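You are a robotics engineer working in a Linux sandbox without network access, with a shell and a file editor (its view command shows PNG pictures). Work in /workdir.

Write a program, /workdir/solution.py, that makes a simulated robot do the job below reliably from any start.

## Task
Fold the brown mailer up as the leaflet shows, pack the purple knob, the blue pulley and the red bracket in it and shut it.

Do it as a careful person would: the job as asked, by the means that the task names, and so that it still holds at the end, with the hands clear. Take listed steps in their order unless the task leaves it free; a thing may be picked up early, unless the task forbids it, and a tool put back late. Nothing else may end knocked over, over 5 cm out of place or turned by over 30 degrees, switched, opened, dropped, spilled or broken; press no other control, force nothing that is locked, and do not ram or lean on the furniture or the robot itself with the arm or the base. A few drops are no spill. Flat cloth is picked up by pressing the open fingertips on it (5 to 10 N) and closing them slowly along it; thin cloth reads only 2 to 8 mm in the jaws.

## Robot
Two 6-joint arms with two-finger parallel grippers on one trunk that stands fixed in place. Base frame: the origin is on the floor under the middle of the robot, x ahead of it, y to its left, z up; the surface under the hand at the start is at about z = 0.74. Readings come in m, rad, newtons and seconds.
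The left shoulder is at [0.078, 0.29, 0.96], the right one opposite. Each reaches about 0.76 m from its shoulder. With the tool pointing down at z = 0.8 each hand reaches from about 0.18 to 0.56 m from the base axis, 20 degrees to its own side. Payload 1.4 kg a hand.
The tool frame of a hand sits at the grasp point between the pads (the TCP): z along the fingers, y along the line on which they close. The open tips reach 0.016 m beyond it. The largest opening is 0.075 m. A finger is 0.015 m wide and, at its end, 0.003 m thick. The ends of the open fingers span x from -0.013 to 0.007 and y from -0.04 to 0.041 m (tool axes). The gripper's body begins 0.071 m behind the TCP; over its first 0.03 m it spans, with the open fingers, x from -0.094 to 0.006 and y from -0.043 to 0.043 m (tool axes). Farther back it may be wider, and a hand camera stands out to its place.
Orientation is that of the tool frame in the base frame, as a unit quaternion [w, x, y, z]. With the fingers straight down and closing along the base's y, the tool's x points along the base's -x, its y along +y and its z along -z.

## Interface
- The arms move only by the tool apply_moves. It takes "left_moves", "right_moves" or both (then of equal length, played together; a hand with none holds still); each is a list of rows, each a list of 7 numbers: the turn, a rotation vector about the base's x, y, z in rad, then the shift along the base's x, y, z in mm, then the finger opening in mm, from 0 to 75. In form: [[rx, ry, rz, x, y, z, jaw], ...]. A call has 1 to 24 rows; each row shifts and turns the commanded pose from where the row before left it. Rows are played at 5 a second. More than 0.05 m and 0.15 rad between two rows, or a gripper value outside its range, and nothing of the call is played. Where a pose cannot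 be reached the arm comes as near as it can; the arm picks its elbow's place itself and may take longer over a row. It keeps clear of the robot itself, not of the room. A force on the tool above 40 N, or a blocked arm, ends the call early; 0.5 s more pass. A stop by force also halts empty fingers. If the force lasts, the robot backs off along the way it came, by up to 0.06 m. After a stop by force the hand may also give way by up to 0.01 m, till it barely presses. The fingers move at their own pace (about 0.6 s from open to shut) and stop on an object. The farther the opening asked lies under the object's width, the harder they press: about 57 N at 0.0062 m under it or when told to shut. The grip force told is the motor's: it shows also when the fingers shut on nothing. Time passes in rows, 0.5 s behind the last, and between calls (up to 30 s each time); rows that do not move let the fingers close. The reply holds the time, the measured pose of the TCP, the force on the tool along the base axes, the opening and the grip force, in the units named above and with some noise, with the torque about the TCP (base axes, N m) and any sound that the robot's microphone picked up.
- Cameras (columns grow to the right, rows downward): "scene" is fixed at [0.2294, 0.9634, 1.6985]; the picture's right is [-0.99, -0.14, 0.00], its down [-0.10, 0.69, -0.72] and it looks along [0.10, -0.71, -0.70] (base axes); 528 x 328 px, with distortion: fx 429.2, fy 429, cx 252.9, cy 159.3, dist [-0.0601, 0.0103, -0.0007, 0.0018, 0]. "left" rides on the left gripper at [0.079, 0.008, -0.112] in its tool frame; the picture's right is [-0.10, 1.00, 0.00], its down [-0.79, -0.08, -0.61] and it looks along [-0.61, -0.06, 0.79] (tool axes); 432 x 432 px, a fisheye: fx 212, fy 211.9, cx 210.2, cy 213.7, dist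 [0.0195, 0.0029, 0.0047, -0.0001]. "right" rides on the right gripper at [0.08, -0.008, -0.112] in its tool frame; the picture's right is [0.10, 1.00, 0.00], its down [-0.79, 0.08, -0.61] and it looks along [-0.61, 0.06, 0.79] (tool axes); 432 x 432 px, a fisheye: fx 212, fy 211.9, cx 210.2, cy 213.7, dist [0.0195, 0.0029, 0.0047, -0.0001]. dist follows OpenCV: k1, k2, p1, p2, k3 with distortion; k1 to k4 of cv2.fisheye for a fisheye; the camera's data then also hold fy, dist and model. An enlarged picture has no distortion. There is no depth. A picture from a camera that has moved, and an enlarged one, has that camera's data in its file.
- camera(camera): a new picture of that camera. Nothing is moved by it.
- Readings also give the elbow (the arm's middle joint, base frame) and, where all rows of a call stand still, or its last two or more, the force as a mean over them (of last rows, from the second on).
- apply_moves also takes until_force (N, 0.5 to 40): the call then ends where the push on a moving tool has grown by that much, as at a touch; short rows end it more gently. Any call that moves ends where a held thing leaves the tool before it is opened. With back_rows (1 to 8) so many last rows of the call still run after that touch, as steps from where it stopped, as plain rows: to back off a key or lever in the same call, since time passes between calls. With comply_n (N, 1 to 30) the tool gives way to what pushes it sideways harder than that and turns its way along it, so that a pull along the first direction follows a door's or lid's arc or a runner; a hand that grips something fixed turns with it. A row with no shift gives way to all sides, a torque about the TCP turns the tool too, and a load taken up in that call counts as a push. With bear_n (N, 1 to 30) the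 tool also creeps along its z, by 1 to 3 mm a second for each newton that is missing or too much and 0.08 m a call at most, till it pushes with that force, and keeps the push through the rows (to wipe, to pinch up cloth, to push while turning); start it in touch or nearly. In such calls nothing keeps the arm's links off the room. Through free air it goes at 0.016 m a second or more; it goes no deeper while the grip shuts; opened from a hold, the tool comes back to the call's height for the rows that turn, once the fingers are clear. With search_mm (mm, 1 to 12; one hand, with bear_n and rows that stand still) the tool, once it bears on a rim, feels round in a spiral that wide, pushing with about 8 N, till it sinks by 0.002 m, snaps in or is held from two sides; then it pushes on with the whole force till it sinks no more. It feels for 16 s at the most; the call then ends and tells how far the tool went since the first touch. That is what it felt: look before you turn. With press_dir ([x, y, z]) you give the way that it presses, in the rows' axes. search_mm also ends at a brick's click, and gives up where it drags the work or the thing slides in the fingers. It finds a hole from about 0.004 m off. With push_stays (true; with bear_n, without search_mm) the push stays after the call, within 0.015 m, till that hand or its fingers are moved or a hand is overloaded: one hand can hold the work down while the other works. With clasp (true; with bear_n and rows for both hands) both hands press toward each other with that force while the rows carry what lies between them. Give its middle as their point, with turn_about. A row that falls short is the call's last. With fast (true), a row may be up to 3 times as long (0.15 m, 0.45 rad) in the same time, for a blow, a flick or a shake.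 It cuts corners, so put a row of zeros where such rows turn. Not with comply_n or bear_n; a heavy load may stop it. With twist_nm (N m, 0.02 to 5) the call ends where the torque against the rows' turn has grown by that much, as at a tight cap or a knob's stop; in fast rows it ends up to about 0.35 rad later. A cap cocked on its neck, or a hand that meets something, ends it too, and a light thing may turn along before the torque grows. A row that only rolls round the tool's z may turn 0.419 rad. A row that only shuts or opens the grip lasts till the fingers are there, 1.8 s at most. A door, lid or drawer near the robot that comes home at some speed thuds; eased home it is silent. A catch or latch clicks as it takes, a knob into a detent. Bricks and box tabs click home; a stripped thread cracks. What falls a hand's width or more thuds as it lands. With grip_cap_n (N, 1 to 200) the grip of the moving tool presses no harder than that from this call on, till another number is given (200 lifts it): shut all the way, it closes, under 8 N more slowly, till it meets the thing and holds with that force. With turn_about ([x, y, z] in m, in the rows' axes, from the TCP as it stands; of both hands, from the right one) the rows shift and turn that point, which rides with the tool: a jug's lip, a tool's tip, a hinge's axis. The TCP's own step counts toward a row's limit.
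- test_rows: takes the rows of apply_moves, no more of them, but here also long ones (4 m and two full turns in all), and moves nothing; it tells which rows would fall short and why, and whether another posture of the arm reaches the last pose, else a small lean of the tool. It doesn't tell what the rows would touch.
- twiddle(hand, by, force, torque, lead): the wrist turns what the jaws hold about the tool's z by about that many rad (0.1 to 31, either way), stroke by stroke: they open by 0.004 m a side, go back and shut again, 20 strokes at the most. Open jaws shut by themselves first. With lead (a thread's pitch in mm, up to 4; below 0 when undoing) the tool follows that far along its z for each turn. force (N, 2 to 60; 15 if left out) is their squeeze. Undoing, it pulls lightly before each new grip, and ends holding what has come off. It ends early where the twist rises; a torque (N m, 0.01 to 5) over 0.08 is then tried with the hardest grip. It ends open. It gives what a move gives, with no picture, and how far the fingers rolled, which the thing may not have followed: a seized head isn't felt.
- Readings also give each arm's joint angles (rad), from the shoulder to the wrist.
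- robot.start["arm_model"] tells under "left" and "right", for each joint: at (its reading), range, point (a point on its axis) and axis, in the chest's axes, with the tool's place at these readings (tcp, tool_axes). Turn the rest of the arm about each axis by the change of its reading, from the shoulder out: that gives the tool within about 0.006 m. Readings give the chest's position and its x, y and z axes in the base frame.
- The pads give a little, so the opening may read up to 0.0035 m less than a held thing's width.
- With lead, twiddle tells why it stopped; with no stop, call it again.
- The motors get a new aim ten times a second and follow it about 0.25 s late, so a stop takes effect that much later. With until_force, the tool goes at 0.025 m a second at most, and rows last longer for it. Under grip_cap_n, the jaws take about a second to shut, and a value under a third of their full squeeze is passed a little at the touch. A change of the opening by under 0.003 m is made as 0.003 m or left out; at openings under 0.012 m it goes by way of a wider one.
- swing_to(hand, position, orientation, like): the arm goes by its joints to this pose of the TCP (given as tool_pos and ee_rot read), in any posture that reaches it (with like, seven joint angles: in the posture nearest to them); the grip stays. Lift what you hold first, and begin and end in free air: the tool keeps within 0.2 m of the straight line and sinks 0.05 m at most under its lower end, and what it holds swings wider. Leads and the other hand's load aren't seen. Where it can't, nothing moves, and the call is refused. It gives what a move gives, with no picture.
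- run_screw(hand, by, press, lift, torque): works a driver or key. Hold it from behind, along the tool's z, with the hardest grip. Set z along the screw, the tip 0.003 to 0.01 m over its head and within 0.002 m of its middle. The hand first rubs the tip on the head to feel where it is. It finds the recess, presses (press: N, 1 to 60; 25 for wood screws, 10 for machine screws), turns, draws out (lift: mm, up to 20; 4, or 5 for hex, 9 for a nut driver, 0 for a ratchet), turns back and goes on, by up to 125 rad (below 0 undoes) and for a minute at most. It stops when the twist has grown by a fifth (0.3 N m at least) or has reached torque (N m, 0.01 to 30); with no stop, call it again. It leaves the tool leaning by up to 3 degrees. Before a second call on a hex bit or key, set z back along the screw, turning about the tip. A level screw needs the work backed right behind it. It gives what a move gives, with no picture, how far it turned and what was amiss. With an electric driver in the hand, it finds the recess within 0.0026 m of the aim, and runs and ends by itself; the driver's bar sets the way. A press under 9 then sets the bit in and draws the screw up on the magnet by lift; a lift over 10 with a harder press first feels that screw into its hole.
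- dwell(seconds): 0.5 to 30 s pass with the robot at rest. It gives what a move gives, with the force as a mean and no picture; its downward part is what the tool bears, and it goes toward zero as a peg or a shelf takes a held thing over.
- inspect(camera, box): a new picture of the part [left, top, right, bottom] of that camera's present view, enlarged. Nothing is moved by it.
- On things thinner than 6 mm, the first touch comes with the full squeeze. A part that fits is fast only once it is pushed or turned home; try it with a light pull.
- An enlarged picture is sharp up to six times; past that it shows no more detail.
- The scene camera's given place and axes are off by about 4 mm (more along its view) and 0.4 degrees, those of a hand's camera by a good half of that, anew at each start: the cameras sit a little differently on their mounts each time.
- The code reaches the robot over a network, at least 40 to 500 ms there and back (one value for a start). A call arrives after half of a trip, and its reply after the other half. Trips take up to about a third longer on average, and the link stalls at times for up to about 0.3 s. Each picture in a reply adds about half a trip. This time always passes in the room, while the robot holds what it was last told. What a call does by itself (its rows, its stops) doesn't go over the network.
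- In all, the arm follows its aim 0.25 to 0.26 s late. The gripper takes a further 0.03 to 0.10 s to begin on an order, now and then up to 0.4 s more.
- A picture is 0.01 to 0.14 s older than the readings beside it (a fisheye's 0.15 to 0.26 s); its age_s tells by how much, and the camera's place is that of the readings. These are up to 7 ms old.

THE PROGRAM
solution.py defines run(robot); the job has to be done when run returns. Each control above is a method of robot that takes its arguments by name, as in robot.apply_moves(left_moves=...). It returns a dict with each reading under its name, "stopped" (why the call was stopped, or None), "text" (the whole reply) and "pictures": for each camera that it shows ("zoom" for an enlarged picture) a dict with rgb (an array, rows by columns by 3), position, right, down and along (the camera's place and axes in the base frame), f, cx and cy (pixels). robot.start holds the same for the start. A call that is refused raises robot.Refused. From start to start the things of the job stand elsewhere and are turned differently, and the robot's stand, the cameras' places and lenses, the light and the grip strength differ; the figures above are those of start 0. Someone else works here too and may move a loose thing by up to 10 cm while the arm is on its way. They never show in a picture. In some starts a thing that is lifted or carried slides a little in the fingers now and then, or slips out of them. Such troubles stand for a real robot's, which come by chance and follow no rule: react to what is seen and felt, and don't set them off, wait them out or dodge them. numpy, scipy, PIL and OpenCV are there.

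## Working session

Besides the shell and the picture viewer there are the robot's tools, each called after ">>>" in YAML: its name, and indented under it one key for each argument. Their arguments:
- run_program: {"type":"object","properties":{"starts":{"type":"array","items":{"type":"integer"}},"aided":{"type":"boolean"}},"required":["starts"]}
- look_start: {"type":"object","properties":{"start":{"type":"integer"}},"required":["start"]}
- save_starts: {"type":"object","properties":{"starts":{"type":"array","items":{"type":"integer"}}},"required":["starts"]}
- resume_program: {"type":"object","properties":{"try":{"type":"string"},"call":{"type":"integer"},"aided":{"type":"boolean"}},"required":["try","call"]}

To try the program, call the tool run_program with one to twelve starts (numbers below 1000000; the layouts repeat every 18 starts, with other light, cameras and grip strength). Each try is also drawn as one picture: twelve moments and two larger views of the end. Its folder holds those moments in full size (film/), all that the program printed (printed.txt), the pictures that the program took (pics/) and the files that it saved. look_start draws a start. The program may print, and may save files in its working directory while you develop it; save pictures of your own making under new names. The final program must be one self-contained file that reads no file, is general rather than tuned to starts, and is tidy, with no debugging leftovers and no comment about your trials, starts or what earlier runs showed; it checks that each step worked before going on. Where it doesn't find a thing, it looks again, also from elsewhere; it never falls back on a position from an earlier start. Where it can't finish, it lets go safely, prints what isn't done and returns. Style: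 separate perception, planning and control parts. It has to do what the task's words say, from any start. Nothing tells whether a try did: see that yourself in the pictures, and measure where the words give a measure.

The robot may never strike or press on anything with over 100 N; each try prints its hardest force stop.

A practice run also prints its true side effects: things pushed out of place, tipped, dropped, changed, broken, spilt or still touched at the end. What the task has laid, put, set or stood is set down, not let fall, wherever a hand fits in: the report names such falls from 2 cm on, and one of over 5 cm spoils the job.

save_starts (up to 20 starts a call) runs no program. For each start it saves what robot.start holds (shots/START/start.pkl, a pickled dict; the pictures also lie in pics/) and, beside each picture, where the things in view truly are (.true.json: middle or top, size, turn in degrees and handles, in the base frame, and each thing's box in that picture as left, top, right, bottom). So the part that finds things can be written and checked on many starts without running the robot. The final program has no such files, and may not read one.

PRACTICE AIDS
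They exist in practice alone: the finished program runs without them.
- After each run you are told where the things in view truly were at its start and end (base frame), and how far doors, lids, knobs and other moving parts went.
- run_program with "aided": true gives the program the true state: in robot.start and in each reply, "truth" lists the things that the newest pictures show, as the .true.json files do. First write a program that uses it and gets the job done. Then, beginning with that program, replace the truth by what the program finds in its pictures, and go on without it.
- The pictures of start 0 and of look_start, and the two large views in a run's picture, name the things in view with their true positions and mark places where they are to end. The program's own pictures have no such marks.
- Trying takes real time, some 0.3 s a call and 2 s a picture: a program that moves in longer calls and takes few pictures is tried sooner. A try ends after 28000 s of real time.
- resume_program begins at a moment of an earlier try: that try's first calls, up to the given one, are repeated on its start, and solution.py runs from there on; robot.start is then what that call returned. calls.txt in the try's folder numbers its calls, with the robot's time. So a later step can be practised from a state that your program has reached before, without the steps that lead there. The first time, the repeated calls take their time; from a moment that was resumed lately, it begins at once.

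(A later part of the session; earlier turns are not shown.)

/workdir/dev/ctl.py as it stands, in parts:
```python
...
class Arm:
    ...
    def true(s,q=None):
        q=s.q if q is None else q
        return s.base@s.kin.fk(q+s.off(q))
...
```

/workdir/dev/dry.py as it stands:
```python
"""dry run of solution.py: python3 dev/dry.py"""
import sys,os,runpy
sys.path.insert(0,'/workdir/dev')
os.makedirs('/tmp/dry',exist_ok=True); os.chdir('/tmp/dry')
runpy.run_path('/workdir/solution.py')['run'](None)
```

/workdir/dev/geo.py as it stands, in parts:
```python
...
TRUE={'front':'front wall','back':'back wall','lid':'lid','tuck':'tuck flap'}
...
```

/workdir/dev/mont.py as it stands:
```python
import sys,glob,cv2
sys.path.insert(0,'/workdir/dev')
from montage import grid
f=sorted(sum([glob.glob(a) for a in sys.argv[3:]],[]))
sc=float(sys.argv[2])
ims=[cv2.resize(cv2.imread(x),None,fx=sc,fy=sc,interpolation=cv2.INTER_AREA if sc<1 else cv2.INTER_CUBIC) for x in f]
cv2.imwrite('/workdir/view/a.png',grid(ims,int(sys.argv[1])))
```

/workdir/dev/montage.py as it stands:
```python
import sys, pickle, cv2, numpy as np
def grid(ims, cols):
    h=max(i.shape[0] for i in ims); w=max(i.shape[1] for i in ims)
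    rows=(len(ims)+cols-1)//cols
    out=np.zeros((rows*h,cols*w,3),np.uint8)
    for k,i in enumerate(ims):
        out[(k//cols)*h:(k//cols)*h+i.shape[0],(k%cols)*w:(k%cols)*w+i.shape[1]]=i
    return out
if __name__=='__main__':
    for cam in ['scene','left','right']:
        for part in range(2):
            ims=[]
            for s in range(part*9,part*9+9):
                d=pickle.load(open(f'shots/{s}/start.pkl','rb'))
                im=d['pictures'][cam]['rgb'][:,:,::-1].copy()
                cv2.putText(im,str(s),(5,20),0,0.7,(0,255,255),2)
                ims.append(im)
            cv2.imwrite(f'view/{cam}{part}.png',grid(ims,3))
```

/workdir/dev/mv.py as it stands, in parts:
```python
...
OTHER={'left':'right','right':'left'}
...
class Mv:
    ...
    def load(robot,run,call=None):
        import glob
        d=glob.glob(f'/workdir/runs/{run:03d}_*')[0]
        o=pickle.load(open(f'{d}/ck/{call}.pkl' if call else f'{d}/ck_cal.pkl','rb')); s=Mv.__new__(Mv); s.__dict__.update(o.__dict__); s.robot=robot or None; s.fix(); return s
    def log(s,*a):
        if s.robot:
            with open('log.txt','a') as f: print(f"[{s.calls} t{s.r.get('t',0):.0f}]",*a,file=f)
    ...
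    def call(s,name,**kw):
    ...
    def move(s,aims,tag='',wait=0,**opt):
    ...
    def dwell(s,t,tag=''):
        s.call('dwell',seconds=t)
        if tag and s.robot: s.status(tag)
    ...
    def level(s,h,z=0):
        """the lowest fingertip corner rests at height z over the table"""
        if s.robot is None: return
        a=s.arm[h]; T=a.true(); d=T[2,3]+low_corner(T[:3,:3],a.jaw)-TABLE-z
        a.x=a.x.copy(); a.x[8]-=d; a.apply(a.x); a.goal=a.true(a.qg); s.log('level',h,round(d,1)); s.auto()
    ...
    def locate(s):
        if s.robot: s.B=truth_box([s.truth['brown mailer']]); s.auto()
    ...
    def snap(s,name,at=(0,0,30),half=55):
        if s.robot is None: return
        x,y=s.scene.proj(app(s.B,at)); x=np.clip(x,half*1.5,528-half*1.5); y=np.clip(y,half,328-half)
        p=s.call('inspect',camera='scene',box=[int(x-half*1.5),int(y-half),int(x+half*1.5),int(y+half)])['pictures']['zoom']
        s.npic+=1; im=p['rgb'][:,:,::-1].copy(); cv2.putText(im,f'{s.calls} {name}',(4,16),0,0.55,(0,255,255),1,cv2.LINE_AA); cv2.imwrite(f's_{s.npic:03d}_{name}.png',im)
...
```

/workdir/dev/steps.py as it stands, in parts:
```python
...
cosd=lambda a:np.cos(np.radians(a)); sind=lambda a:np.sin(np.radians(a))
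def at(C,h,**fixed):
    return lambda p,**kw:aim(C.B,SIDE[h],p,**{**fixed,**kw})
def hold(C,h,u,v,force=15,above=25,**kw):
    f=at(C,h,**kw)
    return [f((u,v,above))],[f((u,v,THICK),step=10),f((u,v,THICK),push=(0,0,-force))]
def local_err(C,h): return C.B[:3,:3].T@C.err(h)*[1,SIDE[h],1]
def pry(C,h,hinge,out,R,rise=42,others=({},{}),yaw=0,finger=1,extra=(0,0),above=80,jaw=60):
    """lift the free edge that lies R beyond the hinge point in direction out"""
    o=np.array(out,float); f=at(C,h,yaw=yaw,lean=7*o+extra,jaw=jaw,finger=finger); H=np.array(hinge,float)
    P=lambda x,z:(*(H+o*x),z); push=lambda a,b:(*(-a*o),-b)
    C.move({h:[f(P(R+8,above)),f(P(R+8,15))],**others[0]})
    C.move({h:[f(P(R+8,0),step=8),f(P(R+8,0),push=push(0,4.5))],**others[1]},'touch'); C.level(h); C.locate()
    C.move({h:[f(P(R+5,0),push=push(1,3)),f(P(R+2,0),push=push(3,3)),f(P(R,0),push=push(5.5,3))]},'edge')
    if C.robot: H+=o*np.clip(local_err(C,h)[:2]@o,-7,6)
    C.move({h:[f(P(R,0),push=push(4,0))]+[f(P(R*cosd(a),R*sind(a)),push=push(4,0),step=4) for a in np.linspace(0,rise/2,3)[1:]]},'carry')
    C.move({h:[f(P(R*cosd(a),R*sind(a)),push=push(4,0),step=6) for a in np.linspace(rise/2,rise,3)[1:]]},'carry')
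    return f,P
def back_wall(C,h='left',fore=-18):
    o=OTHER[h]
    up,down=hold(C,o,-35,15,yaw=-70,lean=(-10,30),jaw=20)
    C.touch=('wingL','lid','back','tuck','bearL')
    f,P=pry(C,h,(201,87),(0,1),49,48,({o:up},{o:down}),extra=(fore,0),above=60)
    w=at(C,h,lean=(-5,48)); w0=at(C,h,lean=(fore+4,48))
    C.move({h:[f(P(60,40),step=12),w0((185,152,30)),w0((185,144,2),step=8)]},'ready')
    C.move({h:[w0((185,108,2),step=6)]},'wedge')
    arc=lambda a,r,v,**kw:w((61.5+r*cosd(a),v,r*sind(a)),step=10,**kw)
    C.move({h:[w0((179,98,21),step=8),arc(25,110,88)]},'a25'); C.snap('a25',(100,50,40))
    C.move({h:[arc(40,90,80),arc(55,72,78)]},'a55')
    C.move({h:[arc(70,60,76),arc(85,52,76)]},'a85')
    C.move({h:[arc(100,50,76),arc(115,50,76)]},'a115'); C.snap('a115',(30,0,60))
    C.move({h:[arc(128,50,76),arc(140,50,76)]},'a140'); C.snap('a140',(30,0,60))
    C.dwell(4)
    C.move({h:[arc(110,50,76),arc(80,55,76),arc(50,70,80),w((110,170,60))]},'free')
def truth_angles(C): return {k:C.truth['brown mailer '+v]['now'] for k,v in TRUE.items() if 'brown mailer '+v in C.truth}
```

>>> resume_program:
  try: "019_start13"
  call: 19
  aided: true

```text
start 13: the program ran to its end; ended at 91 s after 45 calls; force stops 0; side effects: mailer is still touched; picture: runs/020_start13/film.png
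truly, at the start (base frame, m): brown mailer middle [0.369, -0.002, 0.741], turned -97.0 degrees; purple knob middle [0.638, 0.151, 0.75], turned -125.0 degrees; brown mailer inside top [0.373, -0.003, 0.743], turned -97.0 degrees; blue pulley middle [0.572, -0.274, 0.75], turned 41.0 degrees; red bracket middle [0.464, -0.272, 0.75], turned 70.0 degrees; brown mailer left front ear middle [0.296, 0.13, 0.741], turned to -0.0 degrees (shut 90.0, open 0.0); brown mailer front wall middle [0.28, 0.009, 0.741], turned to 0.0 degrees (shut 90.0, open 0.0); bearing plate middle [0.37, -0.47, 0.744], turned -90.0 degrees; brown mailer left outer wall middle [0.385, 0.124, 0.741], turned to 0.0 degrees (shut 90.0, open 0.0); brown mailer left wall top middle [0.389, 0.157, 0.741], turned to 0.0 degrees (shut 90.0, open 0.0); brown mailer left inner wall middle [0.393, 0.188, 0.741], turned to 0.0 degrees (shut 90.0, open 0.0); spacer tube middle [0.456, -0.502, 0.763], turned -90.0 degrees; spacer tube middle [0.456, -0.45, 0.763], turned -90.0 degrees; brown mailer left back ear middle [0.473, 0.108, 0.741], turned to 0.0 degrees (shut 90.0, open 0.0); brown mailer right front ear middle [0.266, -0.113, 0.741], turned to -0.0 degrees (shut 90.0, open 0.0); brown mailer back wall middle [0.459, -0.013, 0.741], turned to -0.0 degrees (shut 90.0, open 0.0)
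truly, at the end (base frame, m): brown mailer middle [0.372, -0.003, 0.741], turned -99.0 degrees; purple knob middle [0.638, 0.151, 0.75], turned -125.0 degrees; brown mailer inside top [0.376, -0.003, 0.743], turned -99.0 degrees; blue pulley middle [0.572, -0.274, 0.75], turned 41.0 degrees; red bracket middle [0.464, -0.272, 0.75], turned 70.0 degrees; brown mailer left inner wall middle [0.401, 0.187, 0.742], turned to 0.8 degrees (shut 90.0, open 0.0); brown mailer left wall top middle [0.396, 0.155, 0.742], turned to 0.7 degrees (shut 90.0, open 0.0); brown mailer front wall middle [0.283, 0.011, 0.742], turned to 0.0 degrees (shut 90.0, open 0.0); brown mailer left outer wall middle [0.391, 0.123, 0.741], turned to -0.0 degrees (shut 90.0, open 0.0); brown mailer right front ear middle [0.265, -0.11, 0.742], turned to 0.0 degrees (shut 90.0, open 0.0); brown mailer right outer wall middle [0.353, -0.129, 0.742], turned to 0.0 degrees (shut 90.0, open 0.0); brown mailer left front ear middle [0.302, 0.132, 0.742], turned to 0.0 degrees (shut 90.0, open 0.0); brown mailer left back ear middle [0.478, 0.105, 0.742], turned to 0.3 degrees (shut 90.0, open 0.0); brown mailer back wall middle [0.461, -0.016, 0.741], turned to -0.0 degrees (shut 90.0, open 0.0); brown mailer right wall top middle [0.348, -0.161, 0.742], turned to -0.0 degrees (shut 90.0, open 0.0); brown mailer right back ear middle [0.442, -0.137, 0.742], turned to 0.0 degrees (shut 90.0, open 0.0)
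truly, parts that move: brown mailer left front ear turns from 90 (shut) to 0 (open) degrees: -0 at the start, -0 to -0 on the way, 0 at the end; brown mailer front wall turns from 90 (shut) to 0 (open) degrees: 0 at the start, 0 to 0 on the way, 0 at the end; brown mailer left outer wall turns from 90 (shut) to 0 (open) degrees: 0 at the start, 0 to 6 on the way, -0 at the end; brown mailer left wall top turns from 90 (shut) to 0 (open) degrees: 0 at the start, 0 to 3.6 on the way, 0.7 at the end; brown mailer left inner wall turns from 90 (shut) to 0 (open) degrees: 0 at the start, 0 to 3.1 on the way, 0.8 at the end; brown mailer left back ear turns from 90 (shut) to 0 (open) degrees: 0 at the start, 0 to 7.4 on the way, 0.3 at the end; brown mailer right front ear turns from 90 (shut) to 0 (open) degrees: -0 at the start, -0 to -0 on the way, 0 at the end; brown mailer back wall turns from 90 (shut) to 0 (open) degrees: -0 at the start, -0 to 3 on the way, -0 at the end
```

```bash
cd /workdir; R=$(ls -d runs/*|tail -1); cat $R/log.txt
```

```text
[23 t34] wing f18 z0=0.2 seat dv=-5.8 dz=0.9 | tip 8.9 card 5.6 dv -2 F 4 a 3 | tip 16.7 card 13.4 dv -2 F 4 a 6
[28 t41] wing f18 pre2 z0=-0.5 seat dv=-4.2 dz=0.8 | tip 3.8 card 1.0 dv 1 F 2 a 1 | tip 14.4 card 11.7 dv 2 F 3 a 5
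[33 t48] wing f18 s2 z0=0.7 seat dv=-5.7 dz=1.5 | tip 7.4 card 4.5 dv -1 F 2 a 4 | tip 17.0 card 14.1 dv -0 F 5 a 6
[38 t55] ear f0 z0=0.1 seat dv=-4.4 dz=1.4 | tip 7.0 card 4.4 dv -0 F 3 a 4 | tip 9.8 card 7.4 dv 0 F 4 a 7
[43 t62] ear f18 z0=1.1 seat dv=-3.5 dz=1.0 | tip 3.4 card 0.7 dv -0 F 4 a 1 | tip 8.9 card 6.2 dv -0 F 3 a 6
[48 t69] ear f-12 z0=2.5 seat dv=-5.4 dz=-1.6 | tip -0.1 card 0.4 dv -0 F 2 a 0 | tip 5.0 card 4.8 dv -0 F 4 a 5
[53 t76] ear f0 s0 z0=1.6 seat dv=-4.0 dz=1.3 | tip 5.0 card 2.7 dv 0 F 4 a 3 | tip 10.7 card 0.7 dv -19 F 1 a 1
[58 t83] ear f0 s15 z0=0.1 seat dv=-1.0 dz=0.5 | tip 2.8 card 0.6 dv -1 F 3 a 1 | tip 9.0 card 6.8 dv -2 F 2 a 7
[63 t90] side f0 z0=1.4 seat dv=-2.6 dz=1.4 | tip 8.8 card 6.9 dv 0 F 3 a 1 | tip 21.7 card 19.5 dv -1 F 3 a 3
```

```bash
cd /workdir
python3 - <<'E'
s=open('dev/steps.py').read()
a=s.index("def pry("); b=s.index("    w=at(C,h,lean=(-5,48))")
s=s[:a]+'''def pry(C,h,hinge,out,R,rise=42,others=({},{}),yaw=0,finger=1,extra=(0,0),above=80,jaw=60):
    """lift the free edge that lies R beyond the hinge point in direction out"""
    o=np.array(out,float); f=at(C,h,yaw=yaw,lean=8*o+extra,jaw=jaw,finger=finger); H=np.array(hinge,float)
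    P=lambda x,z:(*(H+o*x),z); push=lambda a,b:(*(-a*o),-b)
    C.move({h:[f(P(R+6,above)),f(P(R+6,15))],**others[0]})
    C.move({h:[f(P(R+6,0),step=8),f(P(R+6,0),push=push(0,6))],**others[1]},'touch'); C.level(h); C.locate()
    C.move({h:[f(P(R+2,0),push=push(2,6)),f(P(R-2,0),push=push(4,6)),f(P(R-2,0),push=push(4.5,4.5)),f(P(R-2,0),push=push(4.5,3))]},'edge')
    if C.robot: H+=o*np.clip(local_err(C,h)[:2]@o-2,-7,6)
    C.move({h:[f(P(R,0),push=push(4,1.5)),f(P(R,2),push=push(4,0))]+[f(P(R*cosd(a),R*sind(a)),push=push(3.5,0),step=4) for a in np.linspace(0,rise/2,3)[1:]]},'carry')
    C.move({h:[f(P(R*cosd(a),R*sind(a)),push=push(3,0),step=6) for a in np.linspace(rise/2,rise,3)[1:]]},'carry')
    return f,P
def back_wall(C,h='left',fore=-18):
    o=OTHER[h]
    up,down=hold(C,o,165,10,force=10,yaw=-20,lean=(-18,15),jaw=0)
    C.touch=('wingL','lid','back','tuck','bearL')
    f,P=pry(C,h,(197,87),(0,1),49,42,({o:up},{o:down}),extra=(fore,0),above=60)
    off=up; up,down=hold(C,o,-35,15,yaw=-70,lean=(-10,30),jaw=20)
'''+s[b:]
s=s.replace("w0((185,144,2),step=8)]},'ready')","w0((185,144,2),step=8)],o:off+up+down},'ready')")
open('dev/steps.py','w').write(s)
E
cat > solution.py <<'E'
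import sys; sys.path.insert(0,'/workdir/dev')
from steps import *
def run(robot):
    C=Mv.load(robot,6)
    back_wall(C)
E
python3 dev/dry.py
```

```text
- n12 hh:19
touch n5 hh:23
edge n4 hh:16
carry n7 hh:10
carry n4 hh:6
ready n16 hh:10
wedge n7 
a25 n7 
a55 n7 
a85 n5 
a115 n4 
a140 n4 
free n14 
```

```bash
cd /workdir; sed -i 's/hold(C,o,165,10,force=10,yaw=-20,lean=(-18,15),jaw=0)/hold(C,o,165,10,force=10,yaw=0,lean=(-18,22),jaw=0)/; s/above=80,jaw=60/above=80,jaw=46/' dev/steps.py; python3 dev/dry.py | head -6
```

```text
- n12 
touch n5 
edge n4 
carry n7 
carry n4 
ready n19 
```

>>> resume_program:
  try: "006_start13"
  call: 17
  aided: true

```text
start 13: the program ran to its end; ended at 59 s after 17 calls; force stops 0; side effects: mailer is still touched; picture: runs/021_start13/film.png
truly, at the start (base frame, m): brown mailer middle [0.369, -0.002, 0.741], turned -97.0 degrees; purple knob middle [0.638, 0.151, 0.75], turned -125.0 degrees; brown mailer inside top [0.373, -0.003, 0.743], turned -97.0 degrees; blue pulley middle [0.572, -0.274, 0.75], turned 41.0 degrees; red bracket middle [0.464, -0.272, 0.75], turned 70.0 degrees; brown mailer left front ear middle [0.296, 0.13, 0.741], turned to -0.0 degrees (shut 90.0, open 0.0); brown mailer front wall middle [0.28, 0.009, 0.741], turned to 0.0 degrees (shut 90.0, open 0.0); bearing plate middle [0.37, -0.47, 0.744], turned -90.0 degrees; brown mailer left outer wall middle [0.385, 0.124, 0.741], turned to 0.0 degrees (shut 90.0, open 0.0); brown mailer left wall top middle [0.389, 0.157, 0.741], turned to 0.0 degrees (shut 90.0, open 0.0); brown mailer left inner wall middle [0.393, 0.188, 0.741], turned to 0.0 degrees (shut 90.0, open 0.0); spacer tube middle [0.456, -0.502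, 0.763], turned -90.0 degrees; spacer tube middle [0.456, -0.45, 0.763], turned -90.0 degrees; brown mailer left back ear middle [0.473, 0.108, 0.741], turned to 0.0 degrees (shut 90.0, open 0.0); brown mailer right front ear middle [0.266, -0.113, 0.741], turned to -0.0 degrees (shut 90.0, open 0.0); brown mailer back wall middle [0.459, -0.013, 0.741], turned to -0.0 degrees (shut 90.0, open 0.0)
truly, at the end (base frame, m): brown mailer middle [0.371, -0.005, 0.741], turned -99.0 degrees; purple knob middle [0.638, 0.151, 0.75], turned -125.0 degrees; brown mailer inside top [0.375, -0.005, 0.743], turned -99.0 degrees; blue pulley middle [0.572, -0.274, 0.75], turned 41.0 degrees; red bracket middle [0.464, -0.272, 0.75], turned 70.0 degrees; brown mailer front wall middle [0.282, 0.01, 0.742], turned to 0.0 degrees (shut 90.0, open 0.0); brown mailer left back ear middle [0.478, 0.102, 0.742], turned to 0.0 degrees (shut 90.0, open 0.0); brown mailer right front ear middle [0.263, -0.111, 0.742], turned to 0.0 degrees (shut 90.0, open 0.0); brown mailer right outer wall middle [0.351, -0.131, 0.742], turned to 0.0 degrees (shut 90.0, open 0.0); brown mailer left inner wall middle [0.401, 0.185, 0.742], turned to -0.0 degrees (shut 90.0, open 0.0); brown mailer left wall top middle [0.396, 0.153, 0.742], turned to -0.0 degrees (shut 90.0, open 0.0); brown mailer left outer wall middle [0.391, 0.121, 0.742], turned to 0.0 degrees (shut 90.0, open 0.0); brown mailer back wall middle [0.46, -0.019, 0.741], turned to -0.0 degrees (shut 90.0, open 0.0); brown mailer left lid wing middle [0.567, 0.074, 0.742], turned to 0.0 degrees (shut 90.0, open 0.0); brown mailer right wall top middle [0.345, -0.162, 0.742], turned to -0.0 degrees (shut 90.0, open 0.0); brown mailer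 left front ear middle [0.302, 0.13, 0.742], turned to 0.0 degrees (shut 90.0, open 0.0)
truly, parts that move: brown mailer left front ear turns from 90 (shut) to 0 (open) degrees: -0 at the start, -0 to -0 on the way, 0 at the end; brown mailer front wall turns from 90 (shut) to 0 (open) degrees: 0 at the start, 0 to 0 on the way, 0 at the end; brown mailer left outer wall turns from 90 (shut) to 0 (open) degrees: 0 at the start, 0 to 0 on the way, 0 at the end; brown mailer left wall top turns from 90 (shut) to 0 (open) degrees: 0 at the start, 0 to 0 on the way, -0 at the end; brown mailer left inner wall turns from 90 (shut) to 0 (open) degrees: 0 at the start, 0 to 0 on the way, -0 at the end; brown mailer left back ear turns from 90 (shut) to 0 (open) degrees: 0 at the start, 0 to 0 on the way, 0 at the end; brown mailer right front ear turns from 90 (shut) to 0 (open) degrees: -0 at the start, -0 to -0 on the way, 0 at the end; brown mailer back wall turns from 90 (shut) to 0 (open) degrees: -0 at the start, -0 to -0 on the way, -0 at the end
```

```bash
cd /workdir; R=$(ls -d runs/*|tail -1); cat $R/log.txt; python3 dev/mont.py 3 0.7 "$R/s_*.png"
```

```text
[19 t28] touch l:e(-3,0,-1) F(-1,1,6) r:e(-3,-3,-1) F(0,-1,13)  box(0,0,0) 
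[19 t28] level left -0.5
[20 t30] edge l:e(-3,2,1) F(5,3,5)  box(0,0,0) 
[21 t32] carry l:e(-4,-2,-5) F(-1,4,-3) wingL=10 box(0,0,0) 
[22 t34] carry l:e(-1,-20,6) F(-1,1,-1) r(-2,-1,-1) wingL=0 box(0,0,0) 
[23 t38] ready l:e(-1,1,-1) F(-5,0,1) r:e(-2,-4,0) F(-3,-6,24)  box(-1,-1,0) 
[24 t40] wedge l:e(2,23,-0) F(4,7,1) r(1,1,2)  box(-1,-1,0) 
[25 t42] a25 l:e(-1,-1,2) F(-5,-0,1)  box(2,-3,-2) 
[27 t45] a55 l:e(-2,-1,-3) F(5,1,-2)  box(2,-3,-2) 
[28 t47] a85 l:e(-2,-0,-1) F(4,0,-1)  box(2,-3,-2) 
[29 t48] a115 l:e(-3,-2,-1) F(2,1,-1)  box(2,-3,-2) 
[31 t50] a140 l:e(-2,-0,-1) F(3,-0,-1)  box(2,-3,-2) 
[34 t59] free l:e(-1,-0,-0) F(-3,-0,1)  box(2,-3,-2) 
```

```bash
cd /workdir; cat > solution.py <<'E'
import sys; sys.path.insert(0,'/workdir/dev')
from steps import *
def run(robot):
    C=Mv.load(robot,21,20); h='left'; R=49; N=8
    f=at(C,h,yaw=0,lean=(-18,8),jaw=46,finger=1); P=lambda x,z:(197,86+x,z)
    up,down=hold(C,'right',165,10,force=18,yaw=0,lean=(-18,22),jaw=0)
    C.move({h:[f(P(R,0),push=(0,-N,-3))],'right':down[1:]},'pre')
    for a in (5,10,15,20,25,30,36,42):
        C.move({h:[f(P(R*cosd(a),R*sind(a)),push=(0,-N,0),step=4)]},f'a{a}')
        if robot: C.log('tip',round(R*sind(a)+local_err(C,h)[2],1),'card',round(R*sind(truth_angles(C)['wingL']),1))
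    C.move({h:[f(P(R*cosd(42)+5,R*sind(42))),f(P(60,30))]},'off')
E
python3 dev/dry.py | tail -2
```

```text
a42 n2 
off n3 
```

>>> resume_program:
  try: "021_start13"
  call: 20
  aided: true

```text
start 13: the program ran to its end; ended at 42 s after 10 calls; force stops 0; side effects: mailer lid is still touched; picture: runs/022_start13/film.png
truly, at the start (base frame, m): brown mailer middle [0.369, -0.002, 0.741], turned -97.0 degrees; purple knob middle [0.638, 0.151, 0.75], turned -125.0 degrees; brown mailer inside top [0.373, -0.003, 0.743], turned -97.0 degrees; blue pulley middle [0.572, -0.274, 0.75], turned 41.0 degrees; red bracket middle [0.464, -0.272, 0.75], turned 70.0 degrees; brown mailer left front ear middle [0.296, 0.13, 0.741], turned to -0.0 degrees (shut 90.0, open 0.0); brown mailer front wall middle [0.28, 0.009, 0.741], turned to 0.0 degrees (shut 90.0, open 0.0); bearing plate middle [0.37, -0.47, 0.744], turned -90.0 degrees; brown mailer left outer wall middle [0.385, 0.124, 0.741], turned to 0.0 degrees (shut 90.0, open 0.0); brown mailer left wall top middle [0.389, 0.157, 0.741], turned to 0.0 degrees (shut 90.0, open 0.0); brown mailer left inner wall middle [0.393, 0.188, 0.741], turned to 0.0 degrees (shut 90.0, open 0.0); spacer tube middle [0.456, -0.502, 0.763], turned -90.0 degrees; spacer tube middle [0.456, -0.45, 0.763], turned -90.0 degrees; brown mailer left back ear middle [0.473, 0.108, 0.741], turned to 0.0 degrees (shut 90.0, open 0.0); brown mailer right front ear middle [0.266, -0.113, 0.741], turned to -0.0 degrees (shut 90.0, open 0.0); brown mailer back wall middle [0.459, -0.013, 0.741], turned to -0.0 degrees (shut 90.0, open 0.0)
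truly, at the end (base frame, m): brown mailer middle [0.369, -0.002, 0.742], turned -97.0 degrees; purple knob middle [0.638, 0.151, 0.75], turned -125.0 degrees; brown mailer inside top [0.373, -0.003, 0.743], turned -97.0 degrees; blue pulley middle [0.572, -0.274, 0.75], turned 41.0 degrees; red bracket middle [0.464, -0.272, 0.75], turned 70.0 degrees; brown mailer lid middle [0.547, -0.024, 0.741], turned to 0.0 degrees (shut 90.0, open 0.0); brown mailer left lid wing middle [0.562, 0.082, 0.749], turned to 22.0 degrees (shut 90.0, open 0.0); brown mailer back wall middle [0.459, -0.013, 0.741], turned to -0.0 degrees (shut 90.0, open 0.0); brown mailer right lid wing middle [0.535, -0.132, 0.742], turned to 0.1 degrees (shut 90.0, open 0.0); brown mailer left back ear middle [0.473, 0.108, 0.742], turned to 0.0 degrees (shut 90.0, open 0.0); brown mailer tuck flap middle [0.632, -0.035, 0.741], turned to 0.0 degrees (shut 90.0, open 0.0); brown mailer right back ear middle [0.443, -0.134, 0.742], turned to 0.0 degrees (shut 90.0, open 0.0); brown mailer left outer wall middle [0.385, 0.124, 0.742], turned to 0.0 degrees (shut 90.0, open 0.0); brown mailer left wall top middle [0.389, 0.157, 0.742], turned to 0.0 degrees (shut 90.0, open 0.0); brown mailer right outer wall middle [0.353, -0.129, 0.742], turned to 0.0 degrees (shut 90.0, open 0.0); brown mailer left inner wall middle [0.393, 0.188, 0.742], turned to 0.0 degrees (shut 90.0, open 0.0)
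truly, parts that move: brown mailer left front ear turns from 90 (shut) to 0 (open) degrees: -0 at the start, -0 to -0 on the way, -0 at the end; brown mailer front wall turns from 90 (shut) to 0 (open) degrees: 0 at the start, 0 to 0 on the way, 0 at the end; brown mailer left outer wall turns from 90 (shut) to 0 (open) degrees: 0 at the start, 0 to 0 on the way, 0 at the end; brown mailer left wall top turns from 90 (shut) to 0 (open) degrees: 0 at the start, 0 to 0 on the way, 0 at the end; brown mailer left inner wall turns from 90 (shut) to 0 (open) degrees: 0 at the start, 0 to 0 on the way, 0 at the end; brown mailer left back ear turns from 90 (shut) to 0 (open) degrees: 0 at the start, 0 to 0 on the way, 0 at the end; brown mailer right front ear turns from 90 (shut) to 0 (open) degrees: -0 at the start, -0 to -0 on the way, -0 at the end; brown mailer back wall turns from 90 (shut) to 0 (open) degrees: -0 at the start, -0 to -0 on the way, -0 at the end
```

```bash
cd /workdir; R=$(ls -d runs/*|tail -1); cat $R/log.txt
```

```text
[21 t31] pre l:e(-4,-6,1) F(5,6,6) r:e(-4,-4,-2) F(-2,-5,24)  box(0,0,0) 
[22 t32] a5 l:e(-4,-6,2) F(-5,9,-2) wingL=3 box(0,0,0) 
[22 t32] tip 5.8 card 2.5
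[23 t34] a10 l:e(-3,-5,0) F(6,5,-1) wingL=6 box(0,0,0) 
[23 t34] tip 9.0 card 5.2
[24 t35] a15 l:e(-4,-5,-3) F(1,6,-2)  box(0,0,0) 
[24 t35] tip 9.9 card 6.1
[25 t36] a20 l:e(-3,-5,-3) F(-0,8,-2) wingL=12 box(0,0,0) 
[25 t36] tip 14.2 card 10.4
[26 t37] a25 l:e(-4,-5,-0) F(-2,7,-2) wingL=20 box(0,0,0) 
[26 t37] tip 20.3 card 16.8
[27 t38] a30 l:e(-3,-4,-1) F(-2,9,-0) wingL=24 box(0,0,0) 
[27 t38] tip 23.8 card 20.3
[28 t39] a36 l:e(-3,-5,1) F(1,7,-0) wingL=33 box(0,0,0) 
[28 t39] tip 29.9 card 26.6
[29 t40] a42 l:e(-3,-10,8) F(-2,7,2) wingL=50 box(0,0,0) 
[29 t40] tip 40.6 card 37.7
[30 t42] off l:e(-4,1,-7) F(2,-2,-0) wingL=22 box(0,0,0) 
```

```bash
cd /workdir
python3 - <<'E'
s=open('dev/steps.py').read()
a=s.index("def pry("); b=s.index("def drag(")
s=s[:a]+'''def pry(C,h,hinge,out,R,rise=36,N=8,others=({},{}),yaw=0,finger=1,extra=(0,0),above=80,jaw=46):
    """lift the free edge that lies R beyond the hinge point in direction out"""
    o=np.array(out,float); f=at(C,h,yaw=yaw,lean=8*o+extra,jaw=jaw,finger=finger); H=np.array(hinge,float)
    P=lambda x,z:(*(H+o*x),z); push=lambda a,b:(*(-a*o),-b)
    C.move({h:[f(P(R+6,above)),f(P(R+6,15))],**others[0]})
    C.move({h:[f(P(R+6,0),step=8),f(P(R+6,0),push=push(0,6))],**others[1]},'touch'); C.level(h); C.locate()
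    C.move({h:[f(P(R+2,0),push=push(2,6)),f(P(R-1,0),push=push(4,6)),f(P(R-1,0),push=push(6,5)),f(P(R-1,0),push=push(N,3))]},'edge')
    C.move({h:[f(P(R-1,2),push=push(N,0))]+[f(P((R-1)*cosd(a),2+R*sind(a)),push=push(N,0),step=4) for a in np.linspace(0,rise,5)[1:]]},'carry')
    return f,P
def back_wall(C,h='left',fore=-18):
    o=OTHER[h]
    up,down=hold(C,o,165,10,force=18,yaw=0,lean=(-18,22),jaw=0)
    C.touch=('wingL','lid','back','tuck','bearL')
    f,P=pry(C,h,(197,87),(0,1),49,36,8,({o:up},{o:down}),extra=(fore,0),above=60)
    C.move({h:[f(P(46,32)),f(P(60,30))]},'off')
    back_over(C,h,fore)
def back_over(C,h='left',fore=-18):
    o=OTHER[h]; C.touch=('wingL','lid','back','tuck','bearL')
    off,_=hold(C,o,165,10,force=18,yaw=0,lean=(-18,22),jaw=0); up,down=hold(C,o,-35,15,yaw=-70,lean=(-10,30),jaw=20)
    w=at(C,h,lean=(-5,48)); w0=at(C,h,lean=(fore+4,48))
    C.move({h:[w0((185,152,30)),w0((185,144,3),step=8)],o:off+up+down},'ready')
    C.move({h:[w0((185,110,3),step=6)]},'wedge')
    arc=lambda a,r,v,**kw:w((61.5+r*cosd(a),v,r*sind(a)),step=10,**kw)
    C.move({h:[w0((179,98,21),step=8),arc(25,110,88)]},'a25'); C.snap('a25',(100,50,40))
    C.move({h:[arc(40,90,80),arc(55,72,78)]},'a55')
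    C.move({h:[arc(70,60,76),arc(85,52,76)]},'a85')
    C.move({h:[arc(100,50,76),arc(115,50,76)]},'a115'); C.snap('a115',(30,0,60))
    C.move({h:[arc(128,50,76),arc(140,50,76)]},'a140'); C.snap('a140',(30,0,60))
    C.dwell(4)
    C.move({h:[arc(110,50,76),arc(80,55,76),arc(50,70,80),w((110,170,60))]},'free')
'''+s[b:]
open('dev/steps.py','w').write(s)
E
cat > solution.py <<'E'
import sys; sys.path.insert(0,'/workdir/dev')
from steps import *
def run(robot):
    C=Mv.load(robot,22,30); back_over(C)
E
python3 dev/dry.py | head -2
```

```text
Traceback (most recent call last):
  File "<stdin>", line 2, in <module>
ValueError: substring not found
Traceback (most recent call last):
  File "/workdir/dev/dry.py", line 5, in <module>
    runpy.run_path('/workdir/solution.py')['run'](None)
    ~~~~~~~~~~~~~~~~~~~~~~~~~~~~~~~~~~~~~~~~~~~~~^^^^^^
  File "/workdir/solution.py", line 4, in run
    C=Mv.load(robot,22,30); back_over(C)
                            ^^^^^^^^^
NameError: name 'back_over' is not defined
```

>>> resume_program:
  try: "022_start13"
  call: 30
  aided: true

```text
start 13: the program crashed; ended at 42 s after 0 calls; force stops 0; side effects: mailer lid is still touched; picture: runs/023_start13/film.png
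truly, at the start (base frame, m): brown mailer middle [0.369, -0.002, 0.741], turned -97.0 degrees; purple knob middle [0.638, 0.151, 0.75], turned -125.0 degrees; brown mailer inside top [0.373, -0.003, 0.743], turned -97.0 degrees; blue pulley middle [0.572, -0.274, 0.75], turned 41.0 degrees; red bracket middle [0.464, -0.272, 0.75], turned 70.0 degrees; brown mailer left front ear middle [0.296, 0.13, 0.741], turned to -0.0 degrees (shut 90.0, open 0.0); brown mailer front wall middle [0.28, 0.009, 0.741], turned to 0.0 degrees (shut 90.0, open 0.0); bearing plate middle [0.37, -0.47, 0.744], turned -90.0 degrees; brown mailer left outer wall middle [0.385, 0.124, 0.741], turned to 0.0 degrees (shut 90.0, open 0.0); brown mailer left wall top middle [0.389, 0.157, 0.741], turned to 0.0 degrees (shut 90.0, open 0.0); brown mailer left inner wall middle [0.393, 0.188, 0.741], turned to 0.0 degrees (shut 90.0, open 0.0); spacer tube middle [0.456, -0.502, 0.763], turned -90.0 degrees; spacer tube middle [0.456, -0.45, 0.763], turned -90.0 degrees; brown mailer left back ear middle [0.473, 0.108, 0.741], turned to 0.0 degrees (shut 90.0, open 0.0); brown mailer right front ear middle [0.266, -0.113, 0.741], turned to -0.0 degrees (shut 90.0, open 0.0); brown mailer back wall middle [0.459, -0.013, 0.741], turned to -0.0 degrees (shut 90.0, open 0.0)
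truly, at the end (base frame, m): brown mailer middle [0.369, -0.002, 0.742], turned -97.0 degrees; purple knob middle [0.638, 0.151, 0.75], turned -125.0 degrees; brown mailer inside top [0.373, -0.003, 0.743], turned -97.0 degrees; blue pulley middle [0.572, -0.274, 0.75], turned 41.0 degrees; red bracket middle [0.464, -0.272, 0.75], turned 70.0 degrees; brown mailer lid middle [0.547, -0.024, 0.741], turned to 0.0 degrees (shut 90.0, open 0.0); brown mailer left lid wing middle [0.562, 0.082, 0.749], turned to 22.0 degrees (shut 90.0, open 0.0); brown mailer back wall middle [0.459, -0.013, 0.741], turned to -0.0 degrees (shut 90.0, open 0.0); brown mailer right lid wing middle [0.535, -0.132, 0.742], turned to 0.1 degrees (shut 90.0, open 0.0); brown mailer left back ear middle [0.473, 0.108, 0.742], turned to 0.0 degrees (shut 90.0, open 0.0); brown mailer tuck flap middle [0.632, -0.035, 0.741], turned to 0.0 degrees (shut 90.0, open 0.0); brown mailer right back ear middle [0.443, -0.134, 0.742], turned to 0.0 degrees (shut 90.0, open 0.0); brown mailer left outer wall middle [0.385, 0.124, 0.742], turned to 0.0 degrees (shut 90.0, open 0.0); brown mailer left wall top middle [0.389, 0.157, 0.742], turned to 0.0 degrees (shut 90.0, open 0.0); brown mailer right outer wall middle [0.353, -0.129, 0.742], turned to 0.0 degrees (shut 90.0, open 0.0); brown mailer left inner wall middle [0.393, 0.188, 0.742], turned to 0.0 degrees (shut 90.0, open 0.0)
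truly, parts that move: brown mailer left front ear turns from 90 (shut) to 0 (open) degrees: -0 at the start, -0 to -0 on the way, -0 at the end; brown mailer front wall turns from 90 (shut) to 0 (open) degrees: 0 at the start, 0 to 0 on the way, 0 at the end; brown mailer left outer wall turns from 90 (shut) to 0 (open) degrees: 0 at the start, 0 to 0 on the way, 0 at the end; brown mailer left wall top turns from 90 (shut) to 0 (open) degrees: 0 at the start, 0 to 0 on the way, 0 at the end; brown mailer left inner wall turns from 90 (shut) to 0 (open) degrees: 0 at the start, 0 to 0 on the way, 0 at the end; brown mailer left back ear turns from 90 (shut) to 0 (open) degrees: 0 at the start, 0 to 0 on the way, 0 at the end; brown mailer right front ear turns from 90 (shut) to 0 (open) degrees: -0 at the start, -0 to -0 on the way, -0 at the end; brown mailer back wall turns from 90 (shut) to 0 (open) degrees: -0 at the start, -0 to -0 on the way, -0 at the end
Traceback (most recent call last):
  File "solution.py", line 4, in run
    C=Mv.load(robot,22,30); back_over(C)
                            ^^^^^^^^^
NameError: name 'back_over' is not defined
```

```bash
cd /workdir; R=$(ls -d runs/*|tail -1); cat $R/log.txt; python3 dev/mont.py 3 0.9 "$R/s_*.png"
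```

```text
cat: runs/023_start13/log.txt: No such file or directory
Traceback (most recent call last):
  File "/workdir/dev/mont.py", line 7, in <module>
    cv2.imwrite('/workdir/view/a.png',grid(ims,int(sys.argv[1])))
                                      ~~~~^^^^^^^^^^^^^^^^^^^^^^
  File "/workdir/dev/montage.py", line 3, in grid
    h=max(i.shape[0] for i in ims); w=max(i.shape[1] for i in ims)
ValueError: max() iterable argument is empty
```

View /workdir/view/a.png

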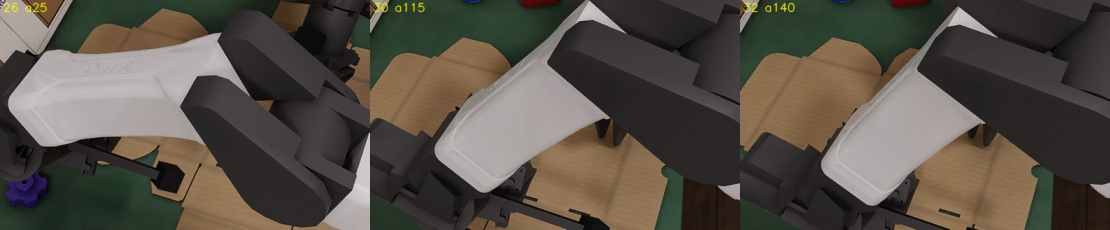

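```bash
cd /workdir; python3 - <<'E'
s=open('dev/steps.py').read()
a=s.index("def pry(")
s=s[:a]+'''def truth_angles(C): return {k:C.truth['brown mailer '+v]['now'] for k,v in TRUE.items() if 'brown mailer '+v in C.truth}
def pry(C,h,hinge,out,R,rise=36,N=8,others=({},{}),yaw=0,finger=1,extra=(0,0),above=80,jaw=46):
    """lift the free edge that lies R beyond the hinge point in direction out"""
    o=np.array(out,float); f=at(C,h,yaw=yaw,lean=8*o+extra,jaw=jaw,finger=finger); H=np.array(hinge,float)
    P=lambda x,z:(*(H+o*x),z); push=lambda a,b:(*(-a*o),-b)
    C.move({h:[f(P(R+6,above)),f(P(R+6,15))],**others[0]})
    C.move({h:[f(P(R+6,0),step=8),f(P(R+6,0),push=push(0,6))],**others[1]},'touch'); C.level(h); C.locate()
    C.move({h:[f(P(R+2,0),push=push(2,6)),f(P(R-1,0),push=push(4,6)),f(P(R-1,0),push=push(6,5)),f(P(R-1,0),push=push(N,3))]},'edge')
    C.move({h:[f(P(R-1,2),push=push(N,0))]+[f(P((R-1)*cosd(a),2+R*sind(a)),push=push(N,0),step=4) for a in np.linspace(0,rise,5)[1:]]},'carry')
    return f,P
def back_wall(C,h='left',fore=-18):
    o=OTHER[h]
    up,down=hold(C,o,165,10,force=18,yaw=0,lean=(-18,22),jaw=0)
    C.touch=('wingL','lid','back','tuck','bearL')
    f,P=pry(C,h,(197,87),(0,1),49,36,8,({o:up},{o:down}),extra=(fore,0),above=60)
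    C.move({h:[f(P(46,32)),f(P(60,30))]},'off')
    back_over(C,h,fore)
def back_over(C,h='left',fore=-18):
    o=OTHER[h]; C.touch=('wingL','lid','back','tuck','bearL')
    off,_=hold(C,o,165,10,force=18,yaw=0,lean=(-18,22),jaw=0); up,down=hold(C,o,-35,15,yaw=-70,lean=(-10,30),jaw=20)
    w=at(C,h,lean=(-5,48)); w0=at(C,h,lean=(fore+4,48))
    C.move({h:[w0((185,152,30)),w0((185,144,3),step=8)],o:off+up+down},'ready')
    C.move({h:[w0((185,110,3),step=6)]},'wedge')
    arc=lambda a,r,v,**kw:w((61.5+r*cosd(a),v,r*sind(a)),step=10,**kw)
    C.move({h:[w0((179,98,21),step=8),arc(25,110,88)]},'a25')
    C.move({h:[arc(40,90,80),arc(55,72,78)]},'a55')
    C.move({h:[arc(70,60,76),arc(85,52,76)]},'a85')
    C.move({h:[arc(100,50,76),arc(115,50,76)]},'a115'); C.shot('a115',o)
    C.move({h:[arc(128,50,76),arc(140,50,76)]},'a140'); C.shot('a140',h)
    C.dwell(4)
    C.move({h:[arc(110,50,76),arc(80,55,76),arc(50,70,80),w((110,170,60))]},'free')
'''
open('dev/steps.py','w').write(s)
s=open('dev/mv.py').read()
s+='''    def shot(s,name,h):
        if s.robot is None: return
        p=s.call('camera',camera=h)['pictures'][h]; s.npic+=1; im=(255*(p['rgb'][::-1,::-1,::-1]/255)**0.8).astype(np.uint8).copy()
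        cv2.putText(im,f'{s.calls} {name} {h}',(4,16),0,0.55,(0,255,255),1,cv2.LINE_AA); cv2.imwrite(f's_{s.npic:03d}_{name}.png',im)
        a=s.arm[h]; pickle.dump(dict(pic=p,cam=a.true()@a.mount,B=s.B,truth=dict(s.truth),fresh=s.fresh,hands={k:(b.true(),b.jaw) for k,b in s.arm.items()},h=h),open(f'v_{s.npic:03d}_{name}.pkl','wb'))
'''
open('dev/mv.py','w').write(s)
E
python3 dev/dry.py | head -2
```

```text
ready n20 
wedge n6 
```

>>> resume_program:
  try: "022_start13"
  call: 30
  aided: true

```text
start 13: the program ran to its end; ended at 67 s after 11 calls; force stops 0; side effects: mailer is still touched; picture: runs/024_start13/film.png
truly, at the start (base frame, m): brown mailer middle [0.369, -0.002, 0.741], turned -97.0 degrees; purple knob middle [0.638, 0.151, 0.75], turned -125.0 degrees; brown mailer inside top [0.373, -0.003, 0.743], turned -97.0 degrees; blue pulley middle [0.572, -0.274, 0.75], turned 41.0 degrees; red bracket middle [0.464, -0.272, 0.75], turned 70.0 degrees; brown mailer left front ear middle [0.296, 0.13, 0.741], turned to -0.0 degrees (shut 90.0, open 0.0); brown mailer front wall middle [0.28, 0.009, 0.741], turned to 0.0 degrees (shut 90.0, open 0.0); bearing plate middle [0.37, -0.47, 0.744], turned -90.0 degrees; brown mailer left outer wall middle [0.385, 0.124, 0.741], turned to 0.0 degrees (shut 90.0, open 0.0); brown mailer left wall top middle [0.389, 0.157, 0.741], turned to 0.0 degrees (shut 90.0, open 0.0); brown mailer left inner wall middle [0.393, 0.188, 0.741], turned to 0.0 degrees (shut 90.0, open 0.0); spacer tube middle [0.456, -0.502, 0.763], turned -90.0 degrees; spacer tube middle [0.456, -0.45, 0.763], turned -90.0 degrees; brown mailer left back ear middle [0.473, 0.108, 0.741], turned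 to 0.0 degrees (shut 90.0, open 0.0); brown mailer right front ear middle [0.266, -0.113, 0.741], turned to -0.0 degrees (shut 90.0, open 0.0); brown mailer back wall middle [0.459, -0.013, 0.741], turned to -0.0 degrees (shut 90.0, open 0.0)
truly, at the end (base frame, m): brown mailer middle [0.369, -0.003, 0.741], turned -97.0 degrees; purple knob middle [0.638, 0.151, 0.75], turned -125.0 degrees; brown mailer inside top [0.373, -0.003, 0.743], turned -97.0 degrees; blue pulley middle [0.572, -0.274, 0.75], turned 41.0 degrees; red bracket middle [0.464, -0.272, 0.75], turned 70.0 degrees; brown mailer front wall middle [0.279, 0.009, 0.742], turned to 0.0 degrees (shut 90.0, open 0.0); brown mailer left back ear middle [0.473, 0.107, 0.742], turned to 0.0 degrees (shut 90.0, open 0.0); brown mailer right front ear middle [0.265, -0.113, 0.742], turned to 0.0 degrees (shut 90.0, open 0.0); brown mailer right outer wall middle [0.352, -0.129, 0.742], turned to 0.0 degrees (shut 90.0, open 0.0); brown mailer left lid wing middle [0.562, 0.078, 0.753], turned to 32.4 degrees (shut 90.0, open 0.0); brown mailer left inner wall middle [0.393, 0.187, 0.742], turned to -0.0 degrees (shut 90.0, open 0.0); brown mailer left wall top middle [0.389, 0.156, 0.742], turned to -0.0 degrees (shut 90.0, open 0.0); brown mailer back wall middle [0.459, -0.014, 0.742], turned to 0.0 degrees (shut 90.0, open 0.0); brown mailer left outer wall middle [0.385, 0.124, 0.742], turned to 0.0 degrees (shut 90.0, open 0.0); brown mailer right wall top middle [0.348, -0.161, 0.742], turned to -0.0 degrees (shut 90.0, open 0.0); brown mailer left front ear middle [0.296, 0.13, 0.742], turned to 0.0 degrees (shut 90.0, open 0.0)
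truly, parts that move: brown mailer left front ear turns from 90 (shut) to 0 (open) degrees: -0 at the start, -0 to -0 on the way, 0 at the end; brown mailer front wall turns from 90 (shut) to 0 (open) degrees: 0 at the start, 0 to 0 on the way, 0 at the end; brown mailer left outer wall turns from 90 (shut) to 0 (open) degrees: 0 at the start, 0 to 0 on the way, 0 at the end; brown mailer left wall top turns from 90 (shut) to 0 (open) degrees: 0 at the start, 0 to 0 on the way, -0 at the end; brown mailer left inner wall turns from 90 (shut) to 0 (open) degrees: 0 at the start, 0 to 0 on the way, -0 at the end; brown mailer left back ear turns from 90 (shut) to 0 (open) degrees: 0 at the start, 0 to 0 on the way, 0 at the end; brown mailer right front ear turns from 90 (shut) to 0 (open) degrees: -0 at the start, -0 to -0 on the way, 0 at the end; brown mailer back wall turns from 90 (shut) to 0 (open) degrees: -0 at the start, -0 to 9.2 on the way, 0 at the end
```

```bash
cd /workdir; R=$(ls -d runs/*|tail -1); cat $R/log.txt; python3 dev/mont.py 3 1 "$R/s_*.png"
```

```text
[31 t47] ready l:e(-1,1,2) F(-4,-0,1) r:e(-1,-5,0) F(-3,-5,23) wingL=22 box(-1,-1,0) 
[32 t48] wedge l:e(-1,9,-1) F(4,5,-1)  box(-1,-1,0) 
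[33 t51] a25 l:e(6,12,-8) F(-6,2,0) r(2,-1,1) back=9 lid=4 wingL=54 box(0,-1,0) 
[34 t53] a55 l:e(-2,1,-6) F(6,1,-1) back=0 lid=0 wingL=32 box(0,-1,0) 
[35 t55] a85 l:e(-2,1,-5) F(4,0,-1)  box(0,-1,0) 
[36 t56] a115 l:e(-2,1,-3) F(5,1,-2)  box(0,-1,0) 
[38 t58] a140 l:e(-4,1,-3) F(1,2,-0)  box(0,-1,0) 
[41 t67] free l:e(0,1,1) F(-5,-2,2)  box(0,-1,0) 
```

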